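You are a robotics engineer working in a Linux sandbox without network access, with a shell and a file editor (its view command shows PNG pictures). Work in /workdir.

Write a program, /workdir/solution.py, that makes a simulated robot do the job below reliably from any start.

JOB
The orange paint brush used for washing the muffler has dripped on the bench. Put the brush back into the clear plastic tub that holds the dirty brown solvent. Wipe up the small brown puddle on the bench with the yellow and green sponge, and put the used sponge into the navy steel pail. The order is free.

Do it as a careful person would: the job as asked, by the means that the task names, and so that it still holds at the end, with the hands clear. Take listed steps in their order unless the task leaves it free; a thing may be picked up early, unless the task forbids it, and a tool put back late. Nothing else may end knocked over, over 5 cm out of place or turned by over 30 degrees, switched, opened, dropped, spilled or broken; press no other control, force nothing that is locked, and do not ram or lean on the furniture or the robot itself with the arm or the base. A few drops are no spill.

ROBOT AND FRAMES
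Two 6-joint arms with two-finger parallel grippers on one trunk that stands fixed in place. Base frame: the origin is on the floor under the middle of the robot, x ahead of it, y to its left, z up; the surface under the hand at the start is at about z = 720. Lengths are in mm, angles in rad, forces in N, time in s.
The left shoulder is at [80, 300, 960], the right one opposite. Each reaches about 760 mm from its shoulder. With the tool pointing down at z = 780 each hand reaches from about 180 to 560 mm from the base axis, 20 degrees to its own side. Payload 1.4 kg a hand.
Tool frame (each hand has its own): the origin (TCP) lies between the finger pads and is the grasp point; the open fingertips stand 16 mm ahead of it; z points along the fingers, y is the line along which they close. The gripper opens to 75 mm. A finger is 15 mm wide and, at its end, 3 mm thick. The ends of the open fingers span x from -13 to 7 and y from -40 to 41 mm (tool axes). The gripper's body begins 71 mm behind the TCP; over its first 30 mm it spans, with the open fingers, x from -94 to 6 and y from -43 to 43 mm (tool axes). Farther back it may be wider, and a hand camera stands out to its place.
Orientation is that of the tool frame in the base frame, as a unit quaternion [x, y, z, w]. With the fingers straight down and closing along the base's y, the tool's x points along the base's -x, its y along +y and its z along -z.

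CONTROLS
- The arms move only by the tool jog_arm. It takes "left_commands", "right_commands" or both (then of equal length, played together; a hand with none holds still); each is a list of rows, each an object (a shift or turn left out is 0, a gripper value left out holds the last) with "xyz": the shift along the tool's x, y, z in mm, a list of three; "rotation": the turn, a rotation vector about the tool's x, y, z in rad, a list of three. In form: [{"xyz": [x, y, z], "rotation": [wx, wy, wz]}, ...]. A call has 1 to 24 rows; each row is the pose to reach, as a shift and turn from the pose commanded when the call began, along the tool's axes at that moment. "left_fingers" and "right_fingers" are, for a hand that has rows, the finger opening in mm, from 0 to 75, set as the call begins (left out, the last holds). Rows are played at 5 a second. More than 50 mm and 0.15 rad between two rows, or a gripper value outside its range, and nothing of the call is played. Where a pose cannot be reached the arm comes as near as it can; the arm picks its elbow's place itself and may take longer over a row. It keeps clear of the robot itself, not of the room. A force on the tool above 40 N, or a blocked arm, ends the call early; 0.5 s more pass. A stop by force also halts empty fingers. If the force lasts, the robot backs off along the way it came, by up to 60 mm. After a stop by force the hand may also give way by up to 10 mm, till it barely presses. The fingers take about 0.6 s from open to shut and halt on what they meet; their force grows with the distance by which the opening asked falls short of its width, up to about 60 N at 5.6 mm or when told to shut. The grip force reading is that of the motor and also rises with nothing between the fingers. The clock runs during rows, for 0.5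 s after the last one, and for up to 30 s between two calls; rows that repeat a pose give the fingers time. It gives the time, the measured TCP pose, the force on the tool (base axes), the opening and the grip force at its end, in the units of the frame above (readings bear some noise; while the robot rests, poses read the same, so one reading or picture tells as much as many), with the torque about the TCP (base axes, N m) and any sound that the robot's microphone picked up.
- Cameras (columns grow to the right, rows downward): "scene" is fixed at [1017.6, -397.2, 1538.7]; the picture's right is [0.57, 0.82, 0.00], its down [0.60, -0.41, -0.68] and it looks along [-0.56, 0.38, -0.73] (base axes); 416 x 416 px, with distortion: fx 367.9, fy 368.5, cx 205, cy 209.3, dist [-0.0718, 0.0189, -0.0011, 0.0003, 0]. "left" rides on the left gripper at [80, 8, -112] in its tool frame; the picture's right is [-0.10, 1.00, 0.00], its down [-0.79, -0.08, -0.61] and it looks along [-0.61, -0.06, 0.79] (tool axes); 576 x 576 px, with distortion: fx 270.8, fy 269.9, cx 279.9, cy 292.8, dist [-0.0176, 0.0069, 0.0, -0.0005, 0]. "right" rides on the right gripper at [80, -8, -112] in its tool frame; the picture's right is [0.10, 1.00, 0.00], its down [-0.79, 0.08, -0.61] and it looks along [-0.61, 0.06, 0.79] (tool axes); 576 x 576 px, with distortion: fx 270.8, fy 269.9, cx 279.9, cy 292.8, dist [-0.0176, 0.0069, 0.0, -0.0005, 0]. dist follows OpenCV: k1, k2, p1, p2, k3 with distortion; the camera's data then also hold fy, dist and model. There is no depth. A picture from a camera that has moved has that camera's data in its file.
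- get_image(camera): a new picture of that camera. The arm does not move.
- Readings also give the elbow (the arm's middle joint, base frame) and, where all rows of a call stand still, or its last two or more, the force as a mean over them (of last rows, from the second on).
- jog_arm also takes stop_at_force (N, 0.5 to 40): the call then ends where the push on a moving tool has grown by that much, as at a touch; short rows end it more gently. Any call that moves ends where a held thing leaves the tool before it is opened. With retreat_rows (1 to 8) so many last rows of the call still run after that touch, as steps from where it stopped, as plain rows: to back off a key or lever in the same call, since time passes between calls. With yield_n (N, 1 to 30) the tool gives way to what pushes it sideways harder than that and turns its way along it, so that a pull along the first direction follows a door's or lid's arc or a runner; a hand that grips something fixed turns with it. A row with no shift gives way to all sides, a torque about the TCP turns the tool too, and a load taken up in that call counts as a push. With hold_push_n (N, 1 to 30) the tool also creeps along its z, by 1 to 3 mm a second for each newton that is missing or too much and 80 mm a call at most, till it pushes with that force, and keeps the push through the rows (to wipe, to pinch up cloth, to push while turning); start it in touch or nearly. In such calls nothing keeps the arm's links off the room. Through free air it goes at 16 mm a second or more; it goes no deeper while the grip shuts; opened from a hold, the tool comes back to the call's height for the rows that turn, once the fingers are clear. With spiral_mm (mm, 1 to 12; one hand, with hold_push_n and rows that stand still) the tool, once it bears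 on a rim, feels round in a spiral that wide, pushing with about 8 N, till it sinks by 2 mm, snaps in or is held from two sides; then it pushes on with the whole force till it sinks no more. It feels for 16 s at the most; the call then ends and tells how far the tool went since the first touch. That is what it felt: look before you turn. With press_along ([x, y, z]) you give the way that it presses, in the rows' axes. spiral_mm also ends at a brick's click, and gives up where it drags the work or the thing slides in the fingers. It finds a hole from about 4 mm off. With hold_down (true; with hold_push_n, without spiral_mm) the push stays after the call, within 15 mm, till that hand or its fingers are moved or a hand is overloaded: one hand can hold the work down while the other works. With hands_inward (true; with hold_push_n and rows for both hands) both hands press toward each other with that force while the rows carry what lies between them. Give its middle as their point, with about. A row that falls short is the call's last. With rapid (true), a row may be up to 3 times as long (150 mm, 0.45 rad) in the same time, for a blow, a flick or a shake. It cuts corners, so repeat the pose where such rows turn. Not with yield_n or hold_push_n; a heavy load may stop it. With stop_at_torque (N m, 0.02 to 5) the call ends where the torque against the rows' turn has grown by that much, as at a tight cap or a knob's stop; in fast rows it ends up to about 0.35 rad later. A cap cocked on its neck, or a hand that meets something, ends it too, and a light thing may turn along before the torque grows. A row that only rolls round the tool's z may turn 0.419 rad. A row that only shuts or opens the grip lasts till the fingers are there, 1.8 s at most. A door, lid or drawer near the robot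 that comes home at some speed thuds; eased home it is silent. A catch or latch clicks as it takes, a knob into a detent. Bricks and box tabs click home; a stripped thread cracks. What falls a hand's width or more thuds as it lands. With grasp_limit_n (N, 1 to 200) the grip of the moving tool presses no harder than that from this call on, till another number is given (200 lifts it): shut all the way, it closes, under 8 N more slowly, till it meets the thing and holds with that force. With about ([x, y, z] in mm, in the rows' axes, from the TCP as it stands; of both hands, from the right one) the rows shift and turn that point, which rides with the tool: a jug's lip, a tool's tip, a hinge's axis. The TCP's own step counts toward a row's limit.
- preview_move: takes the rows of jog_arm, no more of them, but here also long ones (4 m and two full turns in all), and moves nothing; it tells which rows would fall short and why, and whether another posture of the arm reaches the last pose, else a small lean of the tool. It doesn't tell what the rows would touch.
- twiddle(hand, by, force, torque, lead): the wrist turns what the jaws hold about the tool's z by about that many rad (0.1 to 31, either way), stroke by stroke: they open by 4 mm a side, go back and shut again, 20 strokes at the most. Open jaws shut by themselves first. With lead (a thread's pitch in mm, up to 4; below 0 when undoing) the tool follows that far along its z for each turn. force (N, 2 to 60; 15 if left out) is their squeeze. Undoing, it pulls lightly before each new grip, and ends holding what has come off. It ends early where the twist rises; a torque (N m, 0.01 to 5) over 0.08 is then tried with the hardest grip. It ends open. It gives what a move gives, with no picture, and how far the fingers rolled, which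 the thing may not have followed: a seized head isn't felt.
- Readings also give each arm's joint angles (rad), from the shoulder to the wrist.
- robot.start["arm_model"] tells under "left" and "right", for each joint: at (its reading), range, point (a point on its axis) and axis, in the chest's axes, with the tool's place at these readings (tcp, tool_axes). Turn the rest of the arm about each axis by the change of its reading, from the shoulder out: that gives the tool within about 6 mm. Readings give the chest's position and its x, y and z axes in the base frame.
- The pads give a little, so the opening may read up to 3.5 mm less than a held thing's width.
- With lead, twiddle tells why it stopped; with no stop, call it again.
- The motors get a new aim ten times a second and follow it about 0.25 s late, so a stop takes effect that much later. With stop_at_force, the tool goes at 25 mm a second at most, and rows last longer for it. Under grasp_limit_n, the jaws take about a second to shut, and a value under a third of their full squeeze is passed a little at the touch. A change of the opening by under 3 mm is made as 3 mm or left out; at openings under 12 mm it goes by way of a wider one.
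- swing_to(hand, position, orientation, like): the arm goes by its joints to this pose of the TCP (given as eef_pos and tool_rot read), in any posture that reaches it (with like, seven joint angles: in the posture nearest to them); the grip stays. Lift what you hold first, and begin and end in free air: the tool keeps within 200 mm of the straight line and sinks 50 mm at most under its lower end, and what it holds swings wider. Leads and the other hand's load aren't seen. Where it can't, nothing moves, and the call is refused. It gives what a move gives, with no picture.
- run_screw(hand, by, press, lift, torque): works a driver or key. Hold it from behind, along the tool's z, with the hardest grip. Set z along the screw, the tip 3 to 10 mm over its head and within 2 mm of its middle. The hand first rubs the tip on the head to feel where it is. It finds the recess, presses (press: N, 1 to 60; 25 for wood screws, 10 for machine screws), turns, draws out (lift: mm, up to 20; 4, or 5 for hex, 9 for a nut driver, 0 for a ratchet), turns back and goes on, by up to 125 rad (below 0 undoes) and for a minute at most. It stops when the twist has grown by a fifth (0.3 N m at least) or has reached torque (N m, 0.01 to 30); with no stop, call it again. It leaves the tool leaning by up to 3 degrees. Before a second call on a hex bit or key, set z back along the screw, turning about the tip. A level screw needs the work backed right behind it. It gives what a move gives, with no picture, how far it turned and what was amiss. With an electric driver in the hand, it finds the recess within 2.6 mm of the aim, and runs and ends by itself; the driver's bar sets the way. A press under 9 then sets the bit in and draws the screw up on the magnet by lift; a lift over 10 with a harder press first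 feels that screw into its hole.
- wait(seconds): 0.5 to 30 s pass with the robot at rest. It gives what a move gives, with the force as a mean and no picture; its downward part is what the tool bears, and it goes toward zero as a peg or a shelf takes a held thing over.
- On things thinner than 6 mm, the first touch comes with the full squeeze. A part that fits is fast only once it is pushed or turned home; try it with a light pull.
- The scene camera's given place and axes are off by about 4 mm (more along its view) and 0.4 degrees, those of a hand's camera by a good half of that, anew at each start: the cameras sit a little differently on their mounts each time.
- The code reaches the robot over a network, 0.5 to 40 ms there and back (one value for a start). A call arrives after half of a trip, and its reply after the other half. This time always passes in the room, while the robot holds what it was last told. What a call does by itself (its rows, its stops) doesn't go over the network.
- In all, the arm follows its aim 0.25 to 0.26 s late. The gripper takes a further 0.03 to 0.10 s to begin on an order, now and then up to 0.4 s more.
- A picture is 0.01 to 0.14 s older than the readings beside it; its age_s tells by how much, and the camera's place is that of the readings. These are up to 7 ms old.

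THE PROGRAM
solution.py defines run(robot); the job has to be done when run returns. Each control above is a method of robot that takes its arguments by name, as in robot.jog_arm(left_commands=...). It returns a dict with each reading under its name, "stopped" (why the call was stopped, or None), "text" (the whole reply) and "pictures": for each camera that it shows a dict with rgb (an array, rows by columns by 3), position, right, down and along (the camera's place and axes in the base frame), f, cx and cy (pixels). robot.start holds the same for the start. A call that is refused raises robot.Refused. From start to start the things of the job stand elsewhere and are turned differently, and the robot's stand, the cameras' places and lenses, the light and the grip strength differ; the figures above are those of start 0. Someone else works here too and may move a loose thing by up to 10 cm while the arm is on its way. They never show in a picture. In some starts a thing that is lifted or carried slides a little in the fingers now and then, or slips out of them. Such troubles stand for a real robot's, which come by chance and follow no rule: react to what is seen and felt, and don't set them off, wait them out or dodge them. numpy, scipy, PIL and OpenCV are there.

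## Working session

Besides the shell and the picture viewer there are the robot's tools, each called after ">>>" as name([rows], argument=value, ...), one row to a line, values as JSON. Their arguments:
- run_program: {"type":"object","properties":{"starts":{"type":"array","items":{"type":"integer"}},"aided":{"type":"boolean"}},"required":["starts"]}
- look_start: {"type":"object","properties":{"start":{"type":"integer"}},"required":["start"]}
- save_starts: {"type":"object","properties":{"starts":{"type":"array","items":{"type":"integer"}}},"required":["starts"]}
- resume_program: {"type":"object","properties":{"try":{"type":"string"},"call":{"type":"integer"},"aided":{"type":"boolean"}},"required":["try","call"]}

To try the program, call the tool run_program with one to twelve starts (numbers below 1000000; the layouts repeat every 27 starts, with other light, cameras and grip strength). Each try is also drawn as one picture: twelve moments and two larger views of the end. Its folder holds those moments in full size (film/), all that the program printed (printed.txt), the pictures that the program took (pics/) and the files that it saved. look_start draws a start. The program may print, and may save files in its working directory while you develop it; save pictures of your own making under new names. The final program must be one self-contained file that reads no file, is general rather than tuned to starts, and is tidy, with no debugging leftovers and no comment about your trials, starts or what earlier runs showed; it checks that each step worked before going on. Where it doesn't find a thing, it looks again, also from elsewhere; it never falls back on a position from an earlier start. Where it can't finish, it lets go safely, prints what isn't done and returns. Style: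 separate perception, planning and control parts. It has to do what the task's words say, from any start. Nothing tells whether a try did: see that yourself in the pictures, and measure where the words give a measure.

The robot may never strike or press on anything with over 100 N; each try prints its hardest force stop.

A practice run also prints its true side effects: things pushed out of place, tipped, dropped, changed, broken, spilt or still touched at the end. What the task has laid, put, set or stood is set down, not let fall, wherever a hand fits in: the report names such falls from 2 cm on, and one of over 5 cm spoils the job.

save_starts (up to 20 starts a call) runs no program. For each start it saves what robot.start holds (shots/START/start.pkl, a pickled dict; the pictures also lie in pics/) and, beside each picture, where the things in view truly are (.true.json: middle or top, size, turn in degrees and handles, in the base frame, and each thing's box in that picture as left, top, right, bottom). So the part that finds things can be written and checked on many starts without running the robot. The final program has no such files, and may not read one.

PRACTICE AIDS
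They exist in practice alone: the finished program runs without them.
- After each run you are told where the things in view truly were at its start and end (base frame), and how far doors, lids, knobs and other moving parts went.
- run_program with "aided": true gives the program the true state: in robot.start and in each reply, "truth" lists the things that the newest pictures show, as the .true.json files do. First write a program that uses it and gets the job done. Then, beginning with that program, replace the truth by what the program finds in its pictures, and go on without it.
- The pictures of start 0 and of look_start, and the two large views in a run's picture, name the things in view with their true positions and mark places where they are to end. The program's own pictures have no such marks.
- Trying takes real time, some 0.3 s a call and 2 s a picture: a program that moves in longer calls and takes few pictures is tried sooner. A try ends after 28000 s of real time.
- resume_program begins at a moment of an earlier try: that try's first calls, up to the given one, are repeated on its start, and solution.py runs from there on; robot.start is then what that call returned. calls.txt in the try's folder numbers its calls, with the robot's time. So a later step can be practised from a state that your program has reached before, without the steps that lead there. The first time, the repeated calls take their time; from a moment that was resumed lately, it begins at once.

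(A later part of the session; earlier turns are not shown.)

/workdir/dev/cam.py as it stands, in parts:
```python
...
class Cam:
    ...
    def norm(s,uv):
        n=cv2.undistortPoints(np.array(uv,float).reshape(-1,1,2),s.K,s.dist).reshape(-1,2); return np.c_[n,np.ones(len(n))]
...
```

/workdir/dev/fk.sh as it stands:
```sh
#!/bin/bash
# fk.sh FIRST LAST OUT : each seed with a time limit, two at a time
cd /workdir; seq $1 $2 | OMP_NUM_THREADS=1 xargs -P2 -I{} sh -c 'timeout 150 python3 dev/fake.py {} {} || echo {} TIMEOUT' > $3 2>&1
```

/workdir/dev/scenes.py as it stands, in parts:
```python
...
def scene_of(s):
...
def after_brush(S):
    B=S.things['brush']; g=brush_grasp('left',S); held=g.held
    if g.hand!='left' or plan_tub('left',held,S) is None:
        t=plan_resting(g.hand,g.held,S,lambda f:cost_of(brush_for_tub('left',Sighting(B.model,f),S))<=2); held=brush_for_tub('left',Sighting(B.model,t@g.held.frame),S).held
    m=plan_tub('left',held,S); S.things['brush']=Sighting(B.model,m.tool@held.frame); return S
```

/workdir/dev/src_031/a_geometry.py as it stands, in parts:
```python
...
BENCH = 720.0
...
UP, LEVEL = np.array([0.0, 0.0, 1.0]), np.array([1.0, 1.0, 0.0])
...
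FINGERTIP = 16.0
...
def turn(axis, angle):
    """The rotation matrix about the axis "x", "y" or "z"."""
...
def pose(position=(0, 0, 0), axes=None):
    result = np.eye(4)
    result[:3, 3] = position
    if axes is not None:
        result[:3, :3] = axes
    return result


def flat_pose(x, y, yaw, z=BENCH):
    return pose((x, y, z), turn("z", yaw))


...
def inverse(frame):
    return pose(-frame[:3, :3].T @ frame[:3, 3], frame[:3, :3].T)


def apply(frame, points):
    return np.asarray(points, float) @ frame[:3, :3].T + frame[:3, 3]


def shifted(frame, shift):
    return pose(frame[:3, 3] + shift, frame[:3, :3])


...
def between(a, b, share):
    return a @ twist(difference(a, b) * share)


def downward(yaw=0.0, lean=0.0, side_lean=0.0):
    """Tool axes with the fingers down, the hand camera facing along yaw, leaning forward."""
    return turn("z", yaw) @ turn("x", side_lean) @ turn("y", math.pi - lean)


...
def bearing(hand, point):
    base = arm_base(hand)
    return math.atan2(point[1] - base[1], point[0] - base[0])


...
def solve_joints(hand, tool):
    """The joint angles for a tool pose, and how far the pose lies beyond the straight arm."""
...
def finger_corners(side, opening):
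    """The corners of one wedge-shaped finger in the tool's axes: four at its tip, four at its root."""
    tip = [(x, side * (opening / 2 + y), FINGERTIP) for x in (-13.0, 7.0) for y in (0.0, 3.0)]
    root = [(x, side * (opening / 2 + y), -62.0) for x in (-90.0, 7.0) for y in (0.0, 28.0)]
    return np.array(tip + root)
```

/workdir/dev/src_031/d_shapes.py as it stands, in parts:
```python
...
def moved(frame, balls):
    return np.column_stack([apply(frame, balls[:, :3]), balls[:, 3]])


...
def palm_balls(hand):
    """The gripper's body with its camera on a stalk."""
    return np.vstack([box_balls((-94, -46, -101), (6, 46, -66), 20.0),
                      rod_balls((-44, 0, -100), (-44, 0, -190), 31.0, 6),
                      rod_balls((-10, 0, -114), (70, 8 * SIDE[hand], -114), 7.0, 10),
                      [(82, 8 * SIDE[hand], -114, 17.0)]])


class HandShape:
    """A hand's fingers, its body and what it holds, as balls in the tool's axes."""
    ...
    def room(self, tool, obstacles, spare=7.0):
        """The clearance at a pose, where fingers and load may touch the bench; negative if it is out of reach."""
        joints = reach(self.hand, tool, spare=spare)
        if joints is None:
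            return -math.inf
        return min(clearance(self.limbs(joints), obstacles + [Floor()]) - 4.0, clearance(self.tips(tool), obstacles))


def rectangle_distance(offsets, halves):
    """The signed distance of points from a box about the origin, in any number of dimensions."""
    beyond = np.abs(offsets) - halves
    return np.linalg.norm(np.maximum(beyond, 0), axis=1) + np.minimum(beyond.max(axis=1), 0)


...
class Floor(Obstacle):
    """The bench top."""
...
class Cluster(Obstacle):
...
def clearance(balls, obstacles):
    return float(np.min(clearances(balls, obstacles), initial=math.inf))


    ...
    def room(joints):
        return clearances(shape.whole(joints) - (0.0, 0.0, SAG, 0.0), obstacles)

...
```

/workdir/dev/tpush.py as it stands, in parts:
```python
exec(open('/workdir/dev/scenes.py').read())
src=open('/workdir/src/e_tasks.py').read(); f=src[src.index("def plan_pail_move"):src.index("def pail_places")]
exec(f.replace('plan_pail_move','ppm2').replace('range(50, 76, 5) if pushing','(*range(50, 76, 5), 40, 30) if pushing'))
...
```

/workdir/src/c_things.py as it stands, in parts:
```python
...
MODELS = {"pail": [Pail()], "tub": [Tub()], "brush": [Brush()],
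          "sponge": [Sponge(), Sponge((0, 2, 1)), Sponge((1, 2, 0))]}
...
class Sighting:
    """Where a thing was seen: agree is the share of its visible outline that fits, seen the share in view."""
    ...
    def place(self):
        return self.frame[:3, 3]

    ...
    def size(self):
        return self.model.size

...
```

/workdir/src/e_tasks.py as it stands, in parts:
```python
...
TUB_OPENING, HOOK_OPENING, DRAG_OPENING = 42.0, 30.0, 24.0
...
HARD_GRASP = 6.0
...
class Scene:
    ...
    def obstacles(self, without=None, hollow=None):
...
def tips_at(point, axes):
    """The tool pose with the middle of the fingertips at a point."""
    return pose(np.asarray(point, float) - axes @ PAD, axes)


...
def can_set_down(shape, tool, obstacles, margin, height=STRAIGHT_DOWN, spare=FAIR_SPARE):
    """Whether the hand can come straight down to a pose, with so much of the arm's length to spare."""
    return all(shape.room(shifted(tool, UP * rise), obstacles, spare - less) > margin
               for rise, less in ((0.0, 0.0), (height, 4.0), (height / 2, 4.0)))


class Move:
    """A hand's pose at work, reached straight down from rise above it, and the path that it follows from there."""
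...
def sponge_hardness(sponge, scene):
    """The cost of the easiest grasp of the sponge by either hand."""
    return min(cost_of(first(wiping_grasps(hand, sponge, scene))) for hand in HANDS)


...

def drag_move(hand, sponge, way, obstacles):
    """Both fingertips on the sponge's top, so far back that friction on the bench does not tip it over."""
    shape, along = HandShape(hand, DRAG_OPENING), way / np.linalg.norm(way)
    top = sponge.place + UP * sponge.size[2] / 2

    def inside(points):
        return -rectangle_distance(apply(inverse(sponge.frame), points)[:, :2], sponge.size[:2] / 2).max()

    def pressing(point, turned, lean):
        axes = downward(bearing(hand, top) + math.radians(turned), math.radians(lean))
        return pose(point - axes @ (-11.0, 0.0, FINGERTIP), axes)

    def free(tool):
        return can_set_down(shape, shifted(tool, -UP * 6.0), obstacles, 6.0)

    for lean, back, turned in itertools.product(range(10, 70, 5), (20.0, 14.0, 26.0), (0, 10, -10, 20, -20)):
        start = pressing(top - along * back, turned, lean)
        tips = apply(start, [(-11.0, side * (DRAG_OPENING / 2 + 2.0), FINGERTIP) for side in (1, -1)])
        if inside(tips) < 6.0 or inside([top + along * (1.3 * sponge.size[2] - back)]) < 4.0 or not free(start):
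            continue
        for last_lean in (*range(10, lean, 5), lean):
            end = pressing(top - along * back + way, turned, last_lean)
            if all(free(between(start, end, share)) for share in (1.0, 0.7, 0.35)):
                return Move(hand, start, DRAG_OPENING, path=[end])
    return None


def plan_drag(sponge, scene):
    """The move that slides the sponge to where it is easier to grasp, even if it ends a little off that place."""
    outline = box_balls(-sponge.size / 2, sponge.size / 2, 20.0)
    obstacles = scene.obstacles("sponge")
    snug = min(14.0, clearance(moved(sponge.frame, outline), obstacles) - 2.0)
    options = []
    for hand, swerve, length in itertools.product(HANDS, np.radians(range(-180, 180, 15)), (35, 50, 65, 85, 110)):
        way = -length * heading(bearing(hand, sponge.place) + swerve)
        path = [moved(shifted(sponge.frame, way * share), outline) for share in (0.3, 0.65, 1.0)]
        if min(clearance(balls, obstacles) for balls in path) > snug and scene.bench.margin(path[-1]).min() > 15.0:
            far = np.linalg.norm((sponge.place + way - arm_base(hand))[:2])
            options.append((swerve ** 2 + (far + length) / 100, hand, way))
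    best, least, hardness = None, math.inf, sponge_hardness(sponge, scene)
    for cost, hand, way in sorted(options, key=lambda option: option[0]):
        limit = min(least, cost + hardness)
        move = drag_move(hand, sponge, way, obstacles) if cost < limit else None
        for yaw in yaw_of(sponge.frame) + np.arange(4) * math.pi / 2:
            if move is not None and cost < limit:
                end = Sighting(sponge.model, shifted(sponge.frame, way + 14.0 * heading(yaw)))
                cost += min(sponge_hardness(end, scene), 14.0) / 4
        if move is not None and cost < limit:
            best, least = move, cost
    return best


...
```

```bash
cd /workdir; sed -i 's/timeout 150/timeout 100/' dev/fk.sh; timeout 575 dev/fk.sh 1081 1350 fk/d.txt; wc -l fk/d.txt; grep -E 'FAIL|TIMEOUT' fk/d.txt | cut -c1-520; cat fk/c.txt fk/d.txt | grep -v FAIL | grep -E "take[6-9]|take1[0-9]|drag[2-9]|move[4-9]|fall [2-9][0-9]|\{" | cut -c1-200
```

```text
189 fk/d.txt
1087 L7 FAIL take4 lay2 lean1 wipe1 move17 lowe2 fall 8 pail off 0 4s MOVED pail [ 546. -212.] [ 592. -296.] ['the pail has moved', 'there is no way to work on the pail']  Not done: the pail is not back in its place (there is no way to work on the pail). p[ 611. -183.]-47 t[395. 201.]-55 s[544.  90.]159 b[ 358. -108.]67
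1103 L23 FAIL take32 lay1 lean1 move3 fall -1 pail off 8 45s MOVED pail [ 658. -191.] [ 572. -184.] ['the pail has moved', 'there is no way to work on the sponge']  Not done: the puddle is not wiped up (there is no way to work on the sponge). Not done: the sponge is not in the pail (there is no way to work on the sponge). p[ 658. -191.]-116 t[522. 132.]155 s[691.  31.]173 b[ 522. -312.]-42
1111 L4 FAIL take4 drag1 wipe1 lay1 move2 lowe1 fall 5 pail off 8 17s MOVED brush [ 506. -191.] [ 551. -130.] ['the fingers have missed the sponge']  Not done: the brush is not in the tub (there is no free place for the brush). p[ 706. -120.]-168 t[540. 240.]20 s[640.  60.]-88 b[ 506. -191.]61
1171 L10 FAIL take32 lay1 lean1 move3 fall -1 pail off 5 35s MOVED pail [ 752. -169.] [ 687. -164.] ['the pail has moved', 'there is no way to work on the sponge']  Not done: the puddle is not wiped up (there is no way to work on the sponge). Not done: the sponge is not in the pail (there is no way to work on the sponge). p[ 752. -169.]-56 t[555. 209.]-57 s[708. 113.]-33 b[ 553. -103.]-152
1009 L10 ok take4 lay2 lean1 wipe1 move2 lowe2 fall 24 pail off 165 3s MOVED pail [ 544. -231.] [ 625. -176.] ['the pail has moved']  
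1012 L13 ok take11 lay2 lean1 drag1 wipe1 move3 lowe1 fall 7 pail off 7 50s MOVED pail [ 611. -158.] [ 693. -117.] ['the pail has moved', 'there is no way to work on the sponge']  
1101 L21 ok take4 lay2 lean1 drag1 wipe1 move2 lowe1 fall 23 pail off 90 10s MOVED pail [ 544. -193.] [ 621. -170.]   
1129 L22 ok take4 lay2 lean1 drag2 wipe1 move2 lowe1 fall 5 pail off 10 29s MOVED brush [ 484. -158.] [ 512. -239.]   
1235 L20 ok take3 lean1 drag2 wipe1 lay1 move2 lowe1 fall 6 pail off 3 26s   
1241 L26 ok take4 lay2 lean1 drag1 wipe1 move2 lowe1 fall 6 pail off 7 4s  {'lower_sponge>follow 2', 'g>lower_sponge 2'} 
```

```bash
cd /workdir; OMP_NUM_THREADS=1 python3 dev/fake.py 1111 1111 -v | head -12 | cut -c1-200;  OMP_NUM_THREADS=1 python3 dev/fake.py 1012 1012 -v | head -50 | cut -c1-200 | uniq -c
```

```text
>> take brush
MOVED brush [ 506. -191.] [ 551. -130.]
   at brush right [ 552. -129.] cost 4.0
   held right [-19.   0.  20.] 40 spare 122
>> drag_sponge
   at sponge left [647.  55.] cost 0.0
   now sponge [538.  64.] -79
>> take sponge
   at sponge left [537.  62.] cost 1.6
   held left [-3.  0. 10.] 15 spare 13
>> wipe
   share 1.00 6
      1 >> take brush
      1    at brush right [ 381. -276.] cost 0.0
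      1    held right [3. 0. 7.] -0 spare 174
      1 >> lay
      1    now brush [377. -34.] -87
      1 >> take brush
      1    at brush left [378. -38.] cost 0.5
      1    held left [-19.   0.   7.] 5 spare 64
      1 >> lean_brush
      1    at tub left [492. 183.] cost 0.0
      1 >> take sponge
      1    Setback there is no way to work on the sponge
      1 >> take sponge
      1    Setback there is no way to work on the sponge
      1 >> take sponge
      1    Setback there is no way to work on the sponge
      1 >> take sponge
      1    Setback there is no way to work on the sponge
      1 >> take sponge
      1    Setback there is no way to work on the sponge
      1 >> take sponge
      1    Setback there is no way to work on the sponge
      1 >> drag_sponge
      1    at sponge left [651. 106.] cost 0.0
      1    now sponge [619. 208.] -98
      1 >> take sponge
      1    Setback there is no way to work on the sponge
      1 >> take sponge
      1    at sponge left [620. 210.] cost 10.9
      1    held left [22.  0. 22.] 15 spare 1
      1 >> wipe
      1    share 1.00 0
      1 >> lay
      1    now sponge [379.  -4.] 76
      1 >> move_pail
      1 MOVED pail [ 611. -158.] [ 693. -117.]
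      1    Setback the pail has moved
      1 >> move_pail
      1    at pail right [ 694. -114.] cost 0.0
      1    now pail [ 531. -172.] 0
      1 >> take sponge
      1    at sponge right [379.  -8.] cost 0.0
      1    held right [-26.   0.  16.] -0 spare 83
      1 >> lower_sponge
      1    at pail right [ 531. -171.] cost 6.5
      1 >> move_pail
      1    at pail right [ 532. -171.] cost 0.0
      1    now pail [ 700. -117.] -2
      1 1012 L13 ok take11 lay2 lean1 drag1 wipe1 move3 lowe1 fall 7 pail off 7 50s MOVED pail [ 611. -158.] [ 693. -117.] ['the pail has moved', 'there is no way to work on the sponge']  Traceback (most recent call last):
  File "/workdir/dev/fake.py", line 126, in <module>
    print(seed,'L%d'%(seed%27),'FAIL' if out else 'ok',' '.join('%s%d'%(k[:4],v) for k,v in W.count.items()),'fall %.0f'%W.fall,'pail off %.0f'%np.linalg.norm(W.things['pail'].place-W.home['pail']),'%.0fs'%(time.time()-t0),*mv,sorted(set(W.sb)) or '',W.limits or '',*out,W.desc if out and seed>=1000 else '',flush=True)
    ~~~~~^^^^^^^^^^^^^^^^^^^^^^^^^^^^^^^^^^^^^^^^^^^^^^^^^^^^^^^^^^^^^^^^^^^^^^^^^^^^^^^^^^^^^^^^^^^^^^^^^^^^^^^^^^^^^^^^^^^^^^^^^^^^^^^^^^^^^^^^^^^^^^^^^^^^^^^^^^^^^^^^^^^^^^^^^^^^^^^^^^^^^^^^^^^^^^^^^^^^^^^^^^^^^^^^^^^^^^^^^^^^^^^^^^^^^^^^^^^^^^^^^^^^^^^^^^^^^^^^^^^^^^^^^^^^^^^^^^^^^^^^^^^^^^^^^^^^^^^^^^^^^^^^^^^^^^
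BrokenPipeError: [Errno 32] Broken pipe
Exception ignored on flushing sys.stdout:
BrokenPipeError: [Errno 32] Broken pipe
```

```bash
cd /workdir; cat > dev/tdrag3.py <<'EOF'
exec(open('/workdir/dev/scenes.py').read())
import time
for lean in (25,30,35,40,45,50):
    print(lean,[round(clearance(moved(tips_at((500,0,BENCH+h),downward(0,np.radians(lean))),np.vstack([palm_balls('left')])),[Floor()])-4) for h in (1,11)],end='; ')
print()
def mk(L,t,s,brush=True):
    S=scene_of(108+L); S.things['tub']=Sighting(MODELS['tub'][0],flat_pose(t[0],t[1],np.radians(t[2]))); 
    S=after_brush(S); S.things['sponge']=Sighting(MODELS['sponge'][0],flat_pose(s[0],s[1],np.radians(s[2]),736.)); return S
cases=[mk(3,(524,197,43),(691,93,-26)),mk(23,(522,132,155),(691,31,173)),mk(10,(555,209,-57),(708,113,-33)),mk(4,(502,201,21),(683,139,114)),mk(10,(548,194,104),(674,198,78))]
if __name__=='__main__':
  for S in cases:
    sp=S.things['sponge']; top=sp.place+UP*16; sh=HandShape('left',24.)
    for without in (None,'brush'):
        T=copy.copy(S); T.things={k:v for k,v in S.things.items() if k!=without}; ob=T.obstacles('sponge')
        res={}
        for turned,roll in itertools.product(range(-60,61,15),(-90,-60,-30,0,30,60,90)):
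            best=-99
            for lean,off in itertools.product(range(15,75,5),[(0,0),(-20,0),(0,20),(0,-20),(15,0)]):
                axes=downward(bearing('left',top)+np.radians(turned),np.radians(lean))@turn('z',np.radians(roll))
                pt=top+turn('z',bearing('left',top))@np.r_[off,0]
                tool=pose(pt-axes@(-11,0,16)-UP*6,axes)
                best=max(best,min(sh.room(tool,ob,15.),sh.room(shifted(tool,UP*32),ob,11.)))
            res[turned,roll]=best
        print(sp.place[:2],'without',without,'hard',sponge_hardness(sp,T),'drag',plan_drag(sp,T) is not None)
        if without is None:
            for roll in (-90,-60,-30,0,30,60,90): print('   roll',roll,[round(res[t,roll]) for t in range(-60,61,15)])
EOF
OMP_NUM_THREADS=1 python3 dev/tdrag3.py
```

```text
25 [62, 72]; 30 [50, 60]; 35 [38, 48]; 40 [25, 35]; 45 [12, 22]; 50 [-2, 8]; 
[691.  93.] without None hard inf drag False
   roll -90 [-99, -12, 22, 28, 28, 23, 13, -99, -99]
   roll -60 [-99, -41, 1, 22, 46, 49, 45, 36, 12]
   roll -30 [-99, -33, -21, -8, 15, 37, 43, 37, -99]
   roll 0 [-99, -14, -27, -13, -13, 7, 17, 3, -99]
   roll 30 [-99, 17, 18, 10, 10, -3, 3, 3, -99]
   roll 60 [-10, 23, 38, 30, 31, 21, 11, -22, -99]
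   roll 90 [-99, -99, 29, 50, 45, 40, 38, 9, -99]
[691.  93.] without brush hard inf drag False
[691.  31.] without None hard inf drag False
   roll -90 [-99, -99, -12, -1, 5, 4, -7, -99, -99]
   roll -60 [-99, -99, -22, 2, 3, 8, 9, -1, -99]
   roll -30 [-99, -99, -39, -21, 5, 2, 8, 1, -99]
   roll 0 [-99, -24, -11, -27, -27, 3, 4, -24, -99]
   roll 30 [-99, -9, 0, 1, -15, -15, -9, -99, -99]
   roll 60 [-99, -2, 5, 4, 3, 0, -11, -99, -99]
   roll 90 [-99, -99, -3, 12, 6, 0, 7, -99, -99]
[691.  31.] without brush hard inf drag False
[708. 113.] without None hard inf drag False
   roll -90 [-99, -99, -8, -3, 2, -3, -11, -99, -99]
   roll -60 [-99, -99, -10, -1, 3, 14, 13, 7, -99]
   roll -30 [-99, -42, -34, -21, -5, 11, 23, 12, -99]
   roll 0 [-99, -11, -7, -13, -13, -9, 8, -11, -99]
   roll 30 [-99, -9, -1, -2, -3, -15, -12, -9, -99]
   roll 60 [-99, -3, -2, 9, 12, 14, 0, -99, -99]
   roll 90 [-99, -99, -2, 2, 9, 16, 19, -99, -99]
[708. 113.] without brush hard inf drag False
[683. 139.] without None hard 9.631692832950431 drag False
   roll -90 [-99, 5, 11, 14, 17, 15, -11, -99, -99]
   roll -60 [-99, -22, 10, 12, 18, 23, 27, 26, 9]
   roll -30 [-99, -17, -8, 5, 15, 27, 36, 32, -3]
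   roll 0 [-38, 9, 0, 0, 0, 3, 30, 22, -38]
   roll 30 [2, 15, 20, 21, 21, 10, -3, 7, -99]
   roll 60 [-6, 15, 17, 20, 32, 30, 21, 2, -99]
   roll 90 [-99, -99, 2, 19, 24, 35, 45, 28, -99]
[683. 139.] without brush hard 9.631692832950431 drag False
[674. 198.] without None hard inf drag False
   roll -90 [-99, 15, 12, 12, 19, 19, -11, -99, -99]
   roll -60 [-99, 1, 12, 17, 11, 11, 9, 11, -29]
   roll -30 [-30, 13, 5, 13, 17, 17, -3, -5, -14]
   roll 0 [-3, 12, 14, 1, 2, 6, 7, -1, -15]
   roll 30 [6, 16, 10, 16, 13, 8, -3, -3, -30]
   roll 60 [-10, 14, 17, 15, 11, 10, -4, -12, -99]
   roll 90 [-99, -99, -14, 7, 7, 9, 5, -14, -99]
[674. 198.] without brush hard inf drag False
```

```bash
cd /workdir; cp -r src dev/src_034; python3 - <<'EOF'
p='src/e_tasks.py'; s=open(p).read()
old=s[s.index("def drag_move"):s.index("def plan_drag")]
new='''def drag_move(hand, sponge, way, obstacles, roll):
    """The fingertips on the sponge's top, so far back that friction on the bench does not tip it over.

    Rolled on its side, with the fingers shut, the hand needs less room under it.
    """
    opening = 0.0 if roll else DRAG_OPENING
    tips = finger_corners(1, opening)[[1, 3]] if roll else finger_corners(1, opening)[[1, 1]] * [(1, 1, 1), (1, -1, 1)]
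    tips = tips * (1, math.copysign(1.0, roll), 1)
    shape, along = HandShape(hand, opening), way / np.linalg.norm(way)
    top = sponge.place + UP * sponge.size[2] / 2

    def inside(points):
        return -rectangle_distance(apply(inverse(sponge.frame), points)[:, :2], sponge.size[:2] / 2).max()

    def pressing(point, turned, lean):
        axes = downward(bearing(hand, top) + math.radians(turned), math.radians(lean)) @ turn("z", roll)
        return pose(point - axes @ tips.mean(axis=0), axes)

    def free(tool):
        return can_set_down(shape, shifted(tool, -UP * 6.0), obstacles, 6.0)

    for lean, back, turned in itertools.product(range(10, 70, 5), (20.0, 14.0, 26.0), (0, 10, -10, 20, -20, 30, -30)):
        start = pressing(top - along * back, turned, lean)
        ahead = top + along * (1.3 * sponge.size[2] - back)
        if inside(apply(start, tips)) < 6.0 or inside([ahead]) < 4.0 or not free(start):
            continue
        for last_lean in (*range(10, lean, 5), lean):
            end = pressing(top - along * back + way, turned, last_lean)
            if all(free(between(start, end, share)) for share in (1.0, 0.7, 0.35)):
                return Move(hand, start, opening, path=[end])
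    return None


'''
new=new.replace('''    opening = 0.0 if roll else DRAG_OPENING
    tips = finger_corners(1, opening)[[1, 3]] if roll else finger_corners(1, opening)[[1, 1]] * [(1, 1, 1), (1, -1, 1)]
    tips = tips * (1, math.copysign(1.0, roll), 1)
''','''    if roll:
        opening, tips = 0.0, [(x, math.copysign(3.0, roll), FINGERTIP) for x in (-11.0, 5.0)]
    else:
        opening, tips = DRAG_OPENING, [(-11.0, side * (DRAG_OPENING / 2 + 2.0), FINGERTIP) for side in (1, -1)]
''').replace("tips.mean(axis=0)","np.mean(tips, axis=0)")
s=s.replace(old,new)
s=s.replace('''            options.append((swerve ** 2 + (far + length) / 100, hand, way))
''','''            options += [(swerve ** 2 + (far + length) / 100 + 2 * abs(roll), hand, way, roll)
                        for roll in (0.0, math.pi / 2, -math.pi / 2)]
''')
s=s.replace('''    for cost, hand, way in sorted(options, key=lambda option: option[0]):
        limit = min(least, cost + hardness)
        move = drag_move(hand, sponge, way, obstacles) if''','''    for cost, hand, way, roll in sorted(options, key=lambda option: option[0]):
        limit = min(least, cost + hardness)
        move = drag_move(hand, sponge, way, obstacles, roll) if''')
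open(p,'w').write(s)
EOF
cat > dev/tdrag4.py <<'EOF'
__name__='x'; exec(open('/workdir/dev/tdrag3.py').read())
cases+=[after_brush(scene_of(108+L)) for L in (4,10,14,21,23)]
for i,S in enumerate(cases):
    if i%2!=int(sys.argv[1]): continue
    for k in range(5):
        sp=S.things['sponge']; t=time.time(); h=sponge_hardness(sp,S)
        if h<=HARD_GRASP: print(i,'  ok',sp.place[:2],'hard %.1f'%h); break
        m=plan_drag(sp,S)
        print(i,sp.place[:2],'hard %.1f'%h,m and ((m.path[0]-m.tool)[:2,3],'open',m.opening,'spare %.0f'%-solve_joints(m.hand,m.tool)[1],'lean %.0f'%np.degrees(np.arccos(-m.tool[2,2])),'j',np.degrees(solve_joints(m.hand,m.tool)[0][3:])),'%.1fs'%(time.time()-t),flush=True)
        if m is None: break
        S.things['sponge']=Sighting(sp.model,shifted(sp.frame,(m.path[0]-m.tool)[:3,3]*LEVEL))
EOF
(OMP_NUM_THREADS=1 timeout 550 python3 dev/tdrag4.py 0 > fk/s0.txt & OMP_NUM_THREADS=1 timeout 550 python3 dev/tdrag4.py 1 > fk/s1.txt; wait); cat fk/s0.txt fk/s1.txt | sort -s -k1,1n
```

```text
0 [691.  93.] hard inf (array([-81.,   3.]), 'open', 0.0, 'spare 19', 'lean 40', 'j', array([19.,  2., 87.])) 12.3s
0   ok [610.  96.] hard 2.5
1 [691.  31.] hard inf (array([-76., -73.]), 'open', 0.0, 'spare 17', 'lean 55', 'j', array([-1., -7., 95.])) 12.8s
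1   ok [615. -42.] hard 3.6
2 [708. 113.] hard inf (array([-93., -53.]), 'open', 0.0, 'spare 18', 'lean 50', 'j', array([10., 21., 71.])) 5.8s
2   ok [615.  60.] hard 3.0
3 [683. 139.] hard 9.6 (array([-93., -55.]), 'open', 24.0, 'spare 16', 'lean 45', 'j', array([ 22.,  23., -25.])) 7.2s
3   ok [590.  84.] hard 3.7
4 [674. 198.] hard inf (array([-11.,  33.]), 'open', 0.0, 'spare 20', 'lean 25', 'j', array([ 38.,   4., -98.])) 15.4s
4 [663. 231.] hard inf (array([  5., -35.]), 'open', 24.0, 'spare 33', 'lean 30', 'j', array([29., -1.,  2.])) 9.7s
4 [668. 196.] hard inf (array([ 6., 35.]), 'open', 24.0, 'spare 15', 'lean 30', 'j', array([ 36.,   7., -11.])) 12.0s
4 [674. 231.] hard inf (array([ -4., -35.]), 'open', 24.0, 'spare 17', 'lean 30', 'j', array([35., -1.,  2.])) 11.3s
4 [670. 196.] hard inf (array([ 6., 35.]), 'open', 24.0, 'spare 16', 'lean 30', 'j', array([35.,  1., -2.])) 13.2s
5 [687.  71.] hard 11.0 (array([-107.,    9.]), 'open', 24.0, 'spare 28', 'lean 50', 'j', array([ 6.,  9., -8.])) 4.9s
5   ok [580.  80.] hard 2.5
6 [674. 198.] hard inf (array([-63.,  53.]), 'open', 24.0, 'spare 28', 'lean 40', 'j', array([ 20., -14.,  17.])) 8.8s
6   ok [610. 251.] hard 4.0
7 [645. 105.] hard inf (array([-100.,   33.]), 'open', 24.0, 'spare 20', 'lean 35', 'j', array([27., -0.,  0.])) 0.9s
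7   ok [545. 138.] hard 0.0
8 [623.   3.] hard 7.7 (array([-94.,  50.]), 'open', 24.0, 'spare 19', 'lean 40', 'j', array([21., -0.,  0.])) 3.5s
8   ok [529.  52.] hard 1.1
9 [674.   9.] hard inf (array([-106.,   19.]), 'open', 24.0, 'spare 18', 'lean 50', 'j', array([ 9., -0.,  0.])) 15.6s
9   ok [569.  28.] hard 4.0
25 [62, 72]; 30 [50, 60]; 35 [38, 48]; 40 [25, 35]; 45 [12, 22]; 50 [-2, 8]; 
25 [62, 72]; 30 [50, 60]; 35 [38, 48]; 40 [25, 35]; 45 [12, 22]; 50 [-2, 8]; 
```

```bash
cd /workdir && ls && ls dev && diff -r src dev/src_034 ; wc -l src/*.py; cat build.sh
```

```text
build.sh
dev
fk
mont.py
pics
pm.py
pn.py
runs
shots
solution.py
src
start0
tabl.py
v
ba.py
bafit.py
cam.py
camerr.py
col.py
common.py
data.py
dbg.py
defl.npy
e1.py
e2.py
e3.py
e4.py
e5.py
e6.py
e7.py
exp.py
exp_head.py
exp_hook.py
fake.py
fk.sh
lay.py
lib.py
meas.py
mon.sh
mosaic.py
pail1.py
reach1.py
rt.py
runscene.py
runviews.py
sc108.pkl
sc109.pkl
sc110.pkl
sc111.pkl
sc112.pkl
sc113.pkl
sc114.pkl
sc115.pkl
sc116.pkl
sc117.pkl
sc118.pkl
sc119.pkl
sc120.pkl
sc121.pkl
sc122.pkl
sc123.pkl
sc124.pkl
sc125.pkl
sc126.pkl
sc127.pkl
sc128.pkl
sc129.pkl
sc130.pkl
sc131.pkl
sc132.pkl
sc133.pkl
sc134.pkl
scenes.py
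shade0.pkl
shade1.pkl
shape.py
src_019
src_021
src_023
src_031
src_034
stat.py
sum.sh
t10803.py
t118.py
tcal.py
tcal2.py
tdefl.py
tdet.py
tdrag.py
tdrag2.py
tdrag3.py
tdrag4.py
tfirm.py
tg.py
tg2.py
tlow.py
tmount.py
tplan.py
tpud.py
tpush.py
tshade.py
tshade2.py
tshade3.py
tspare.py
ttub.py
twipe.py
unused.py
vgrasp.py
vis.py
vrem.py
vwipe.py
x1.py
diff -r src/e_tasks.py dev/src_034/e_tasks.py
251,260c251,253
< def drag_move(hand, sponge, way, obstacles, roll):
<     """The fingertips on the sponge's top, so far back that friction on the bench does not tip it over.
< 
<     Rolled on its side, with the fingers shut, the hand needs less room under it.
<     """
<     if roll:
<         opening, tips = 0.0, [(x, math.copysign(3.0, roll), FINGERTIP) for x in (-11.0, 5.0)]
<     else:
<         opening, tips = DRAG_OPENING, [(-11.0, side * (DRAG_OPENING / 2 + 2.0), FINGERTIP) for side in (1, -1)]
<     shape, along = HandShape(hand, opening), way / np.linalg.norm(way)
---
> def drag_move(hand, sponge, way, obstacles):
>     """Both fingertips on the sponge's top, so far back that friction on the bench does not tip it over."""
>     shape, along = HandShape(hand, DRAG_OPENING), way / np.linalg.norm(way)
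267,268c260,261
<         axes = downward(bearing(hand, top) + math.radians(turned), math.radians(lean)) @ turn("z", roll)
<         return pose(point - axes @ np.mean(tips, axis=0), axes)
---
>         axes = downward(bearing(hand, top) + math.radians(turned), math.radians(lean))
>         return pose(point - axes @ (-11.0, 0.0, FINGERTIP), axes)
273c266
<     for lean, back, turned in itertools.product(range(10, 70, 5), (20.0, 14.0, 26.0), (0, 10, -10, 20, -20, 30, -30)):
---
>     for lean, back, turned in itertools.product(range(10, 70, 5), (20.0, 14.0, 26.0), (0, 10, -10, 20, -20)):
275,276c268,269
<         ahead = top + along * (1.3 * sponge.size[2] - back)
<         if inside(apply(start, tips)) < 6.0 or inside([ahead]) < 4.0 or not free(start):
---
>         tips = apply(start, [(-11.0, side * (DRAG_OPENING / 2 + 2.0), FINGERTIP) for side in (1, -1)])
>         if inside(tips) < 6.0 or inside([top + along * (1.3 * sponge.size[2] - back)]) < 4.0 or not free(start):
281c274
<                 return Move(hand, start, opening, path=[end])
---
>                 return Move(hand, start, DRAG_OPENING, path=[end])
296,297c289
<             options += [(swerve ** 2 + (far + length) / 100 + 2 * abs(roll), hand, way, roll)
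<                         for roll in (0.0, math.pi / 2, -math.pi / 2)]
---
>             options.append((swerve ** 2 + (far + length) / 100, hand, way))
299c291
<     for cost, hand, way, roll in sorted(options, key=lambda option: option[0]):
---
>     for cost, hand, way in sorted(options, key=lambda option: option[0]):
301c293
<         move = drag_move(hand, sponge, way, obstacles, roll) if cost < limit else None
---
>         move = drag_move(hand, sponge, way, obstacles) if cost < limit else None
   168 src/a_geometry.py
   248 src/b_camera.py
   428 src/c_things.py
   203 src/d_shapes.py
   477 src/e_tasks.py
   220 src/f_control.py
   252 src/g_skills.py
   209 src/h_job.py
  2205 total
#!/bin/bash
cd /workdir; cat $(ls src/*.py | grep -E "src/[$1]_") "${@:2}" > solution.py
```

```bash
cd /workdir && cat src/h_job.py
```

```text
# ======================================================================================
# The job
# ======================================================================================

class Job:
    """The steps of the job. Each does what is needed next, and returns True once it has seen that it is done."""

    TURNS = 16
    WIPING_PASSES = 5

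    def __init__(self, robot):
        self.robot, self.worker = robot, Worker(robot)
        self.scene, self.lookout = self.worker.scene, self.worker.lookout
        self.survey_left = [(hand, tool) for part in (slice(3), slice(3, None))
                            for hand in HANDS for tool in list(survey_poses(hand))[part]]
        self.unwiped, self.passes, self.fresh_grasp = None, 0, False
        self.most_fall = GENTLE_FALL

    def attempt(self, step):
        """Repeats a step till it is done. Returns None then, or else what stood in its way."""
        trouble = "it could not be confirmed"
        for _ in range(self.TURNS):
            try:
                if step():
                    return None
            except Impasse as impasse:
                return str(impasse)
            except (Setback, self.robot.Refused) as setback:
                trouble = str(setback)
                for arm in self.worker.arms.values():
                    with contextlib.suppress(Setback, self.robot.Refused):
                        self.worker.recover(arm)
        return trouble

    def survey(self):
        """Looks the bench over from several sides, till the things and the puddle have been found."""
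        scene = self.scene
        while self.survey_left:
            self.worker.view_from(*self.survey_left.pop(0))
            if len(self.survey_left) <= 6:
                self.lookout.review()
                scene.bench = BenchOutline(self.worker.calibration)
                scene.puddle = find_puddle(self.lookout.views, list(scene.things.values()), scene.bench)
                if scene.puddle is not None and not scene.lost:
                    break
        self.unwiped = scene.puddle
        return True

    def set_aside(self, arm, serves=None, others=()):
        """Lays the held thing on the bench, if possible at a place for which serves(thing) holds."""
        model = arm.held.model
        tool = None
        if serves is not None:
            tool = plan_resting(arm.hand, arm.held, self.scene, lambda frame: serves(Sighting(model, frame)), others)
        if tool is None:
            tool = plan_resting(arm.hand, arm.held, self.scene, lambda frame: True)
        if tool is None:
            raise Setback(f"there is no free place for the {model.name}")
        self.worker.lay(arm, tool)

    def return_brush(self):
        """Takes the brush and leans it in the tub; where the grasp does not serve, by way of the bench."""
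        worker, scene = self.worker, self.scene
        tub = worker.search("tub")
        hand = nearer_hand(tub.place)
        if worker.holder("brush") is None:
            if "brush" in scene.away:
                return self.check_brush(hand)
            if brush_in_tub(worker.search("brush"), tub):
                scene.away.add("brush")
                return True
            worker.take("brush", lambda: brush_grasp(hand, scene))
        arm = worker.holder("brush")
        if plan_tub(arm.hand, arm.held, scene) is None:
            self.set_aside(arm, lambda brush: cost_of(brush_for_tub(hand, brush, scene)) <= 3.0)
        else:
            worker.lean_brush(arm)
        return False

    def check_brush(self, hand):
        """Looks from two sides whether the brush lies in the tub."""
        worker, scene = self.worker, self.scene
        views = list(worker.views_of(hand, scene.things["tub"].place + UP * 30.0, (0.7, -0.7)))
        brush = find_anyhow("brush", views, [scene.things["brush"].frame]) if views else None
        if brush is None:
            worker.expect(scene.things["brush"])
            return False
        scene.things["brush"] = brush
        if not brush_in_tub(brush, scene.things["tub"]):
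            scene.away.discard("brush")
        return "brush" in scene.away

    def wipe_puddle(self):
        """Wipes and looks in turn till no stain shows, with a new grasp where the old one does not reach."""
        worker, scene = self.worker, self.scene
        if scene.puddle is None:
            raise Impasse("no puddle has been found")
        arm = worker.holder("sponge")
        if self.unwiped is None:
            self.unwiped = self.check_puddle(arm)
        if len(self.unwiped) == 0:
            return True
        if self.passes >= self.WIPING_PASSES:
            raise Impasse("a stain remains")
        if arm is None:
            self.fetch_sponge()
            return False
        plan = WipingPlan(arm.hand, arm.held, scene, self.unwiped)
        if plan.share > (0.0 if self.fresh_grasp else 0.6):
            self.unwiped, self.passes, self.fresh_grasp = None, self.passes + 1, False
            worker.wipe(arm, plan)
        else:
            self.passes += self.fresh_grasp
            self.set_aside(arm)
        return False

    def fetch_sponge(self):
        """Takes the sponge for wiping, or first draws it nearer if it is hard to grasp."""
        worker, scene = self.worker, self.scene
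        sponge = worker.search("sponge")
        if sponge_hardness(sponge, scene) > HARD_GRASP and plan_drag(sponge, scene) is not None:
            worker.drag_sponge()
        else:
            worker.take("sponge", lambda: sponge_for_wiping(scene.things["sponge"], scene, self.unwiped))
            self.fresh_grasp = True

    def check_puddle(self, arm):
        """Points all over what is left of the puddle; all of it if its place cannot be seen."""
        puddle = self.scene.puddle
        middle, views = np.append(puddle.mean(axis=0), BENCH), []
        hand = nearer_hand(middle) if arm is None else arm.hand
        for view in self.worker.views_of(hand, middle, (0.6, -0.6, 0.0, 1.2)):
            views.append(view)
            remains = puddle_remains(views, list(self.scene.things.values()), puddle) if len(views) > 1 else None
            if remains is not None:
                return remains
        return puddle

    def scene_for_sponge(self):
        """The scene with the pail where a hand can reach down to its floor."""
        pail = self.worker.search("pail")
        hand = nearer_hand(pail.place)
        if np.linalg.norm((pail.place - arm_base(hand))[:2]) < 520.0:
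            return self.scene
        place = first(pail_places(hand, self.scene))
        return self.scene if place is None else self.scene.imagine(pail.model, pose(place))

    def bin_sponge(self):
        """Sets the sponge down in the pail, which is first drawn nearer if it stands too far out."""
        worker, scene = self.worker, self.scene
        hand = nearer_hand(worker.search("pail").place)
        arm = worker.holder("sponge")
        if arm is None and "sponge" in scene.away | scene.lost and self.check_sponge(hand):
            return True
        if arm is not None and cost_of(plan_lowering(arm.hand, arm.held, scene)) <= self.most_fall:
            worker.lower_sponge(arm)
            return False
        ready = self.scene_for_sponge()
        if arm is not None:
            self.set_aside(arm, lambda sponge: sponge_for_pail(hand, sponge, ready, GENTLE_FALL) is not None,
                           [Drum(ready.things["pail"].frame)])
        elif ready is not scene:
            worker.search("sponge")
            worker.move_pail(ready.things["pail"].place)
        else:
            worker.take("sponge", lambda: sponge_for_pail(hand, scene.things["sponge"], scene, GENTLE_FALL)
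                        or sponge_for_pail(hand, scene.things["sponge"], scene, MOST_FALL))
            self.most_fall = MOST_FALL
        return False

    def check_sponge(self, hand):
        """Looks whether the sponge lies in the pail."""
        scene = self.scene
        views = self.worker.views_of(hand, scene.things["pail"].place + UP * 60.0, (0.0, 0.8))
        if any(sponge_in_pail(view, scene.things["pail"]) for view in views):
            scene.things.pop("sponge", None)
            scene.away.add("sponge")
            return True
        if "sponge" in scene.away:
            self.worker.expect(Sighting(MODELS["sponge"][0], scene.things["pail"].frame))
        return False

    def restore_pail(self):
        home = self.scene.pail_home
        if home is None or np.linalg.norm(self.worker.search("pail").place - home) < 20.0:
            return True
        self.worker.move_pail(home)
        return False

    def clear_hands(self):
        for arm in self.worker.arms.values():
            if arm.held is not None:
                self.set_aside(arm)
        for hand in HANDS:
            self.worker.park(hand)
        return True


def run(robot):
    job = Job(robot)
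    for step, undone in ((job.survey, "the bench has not been looked over"),
                         (job.return_brush, "the brush is not in the tub"),
                         (job.wipe_puddle, "the puddle is not wiped up"),
                         (job.bin_sponge, "the sponge is not in the pail"),
                         (job.restore_pail, "the pail is not back in its place"),
                         (job.clear_hands, "the hands are not clear")):
        trouble = job.attempt(step)
        if trouble is not None:
            print(f"Not done: {undone} ({trouble}).")
```

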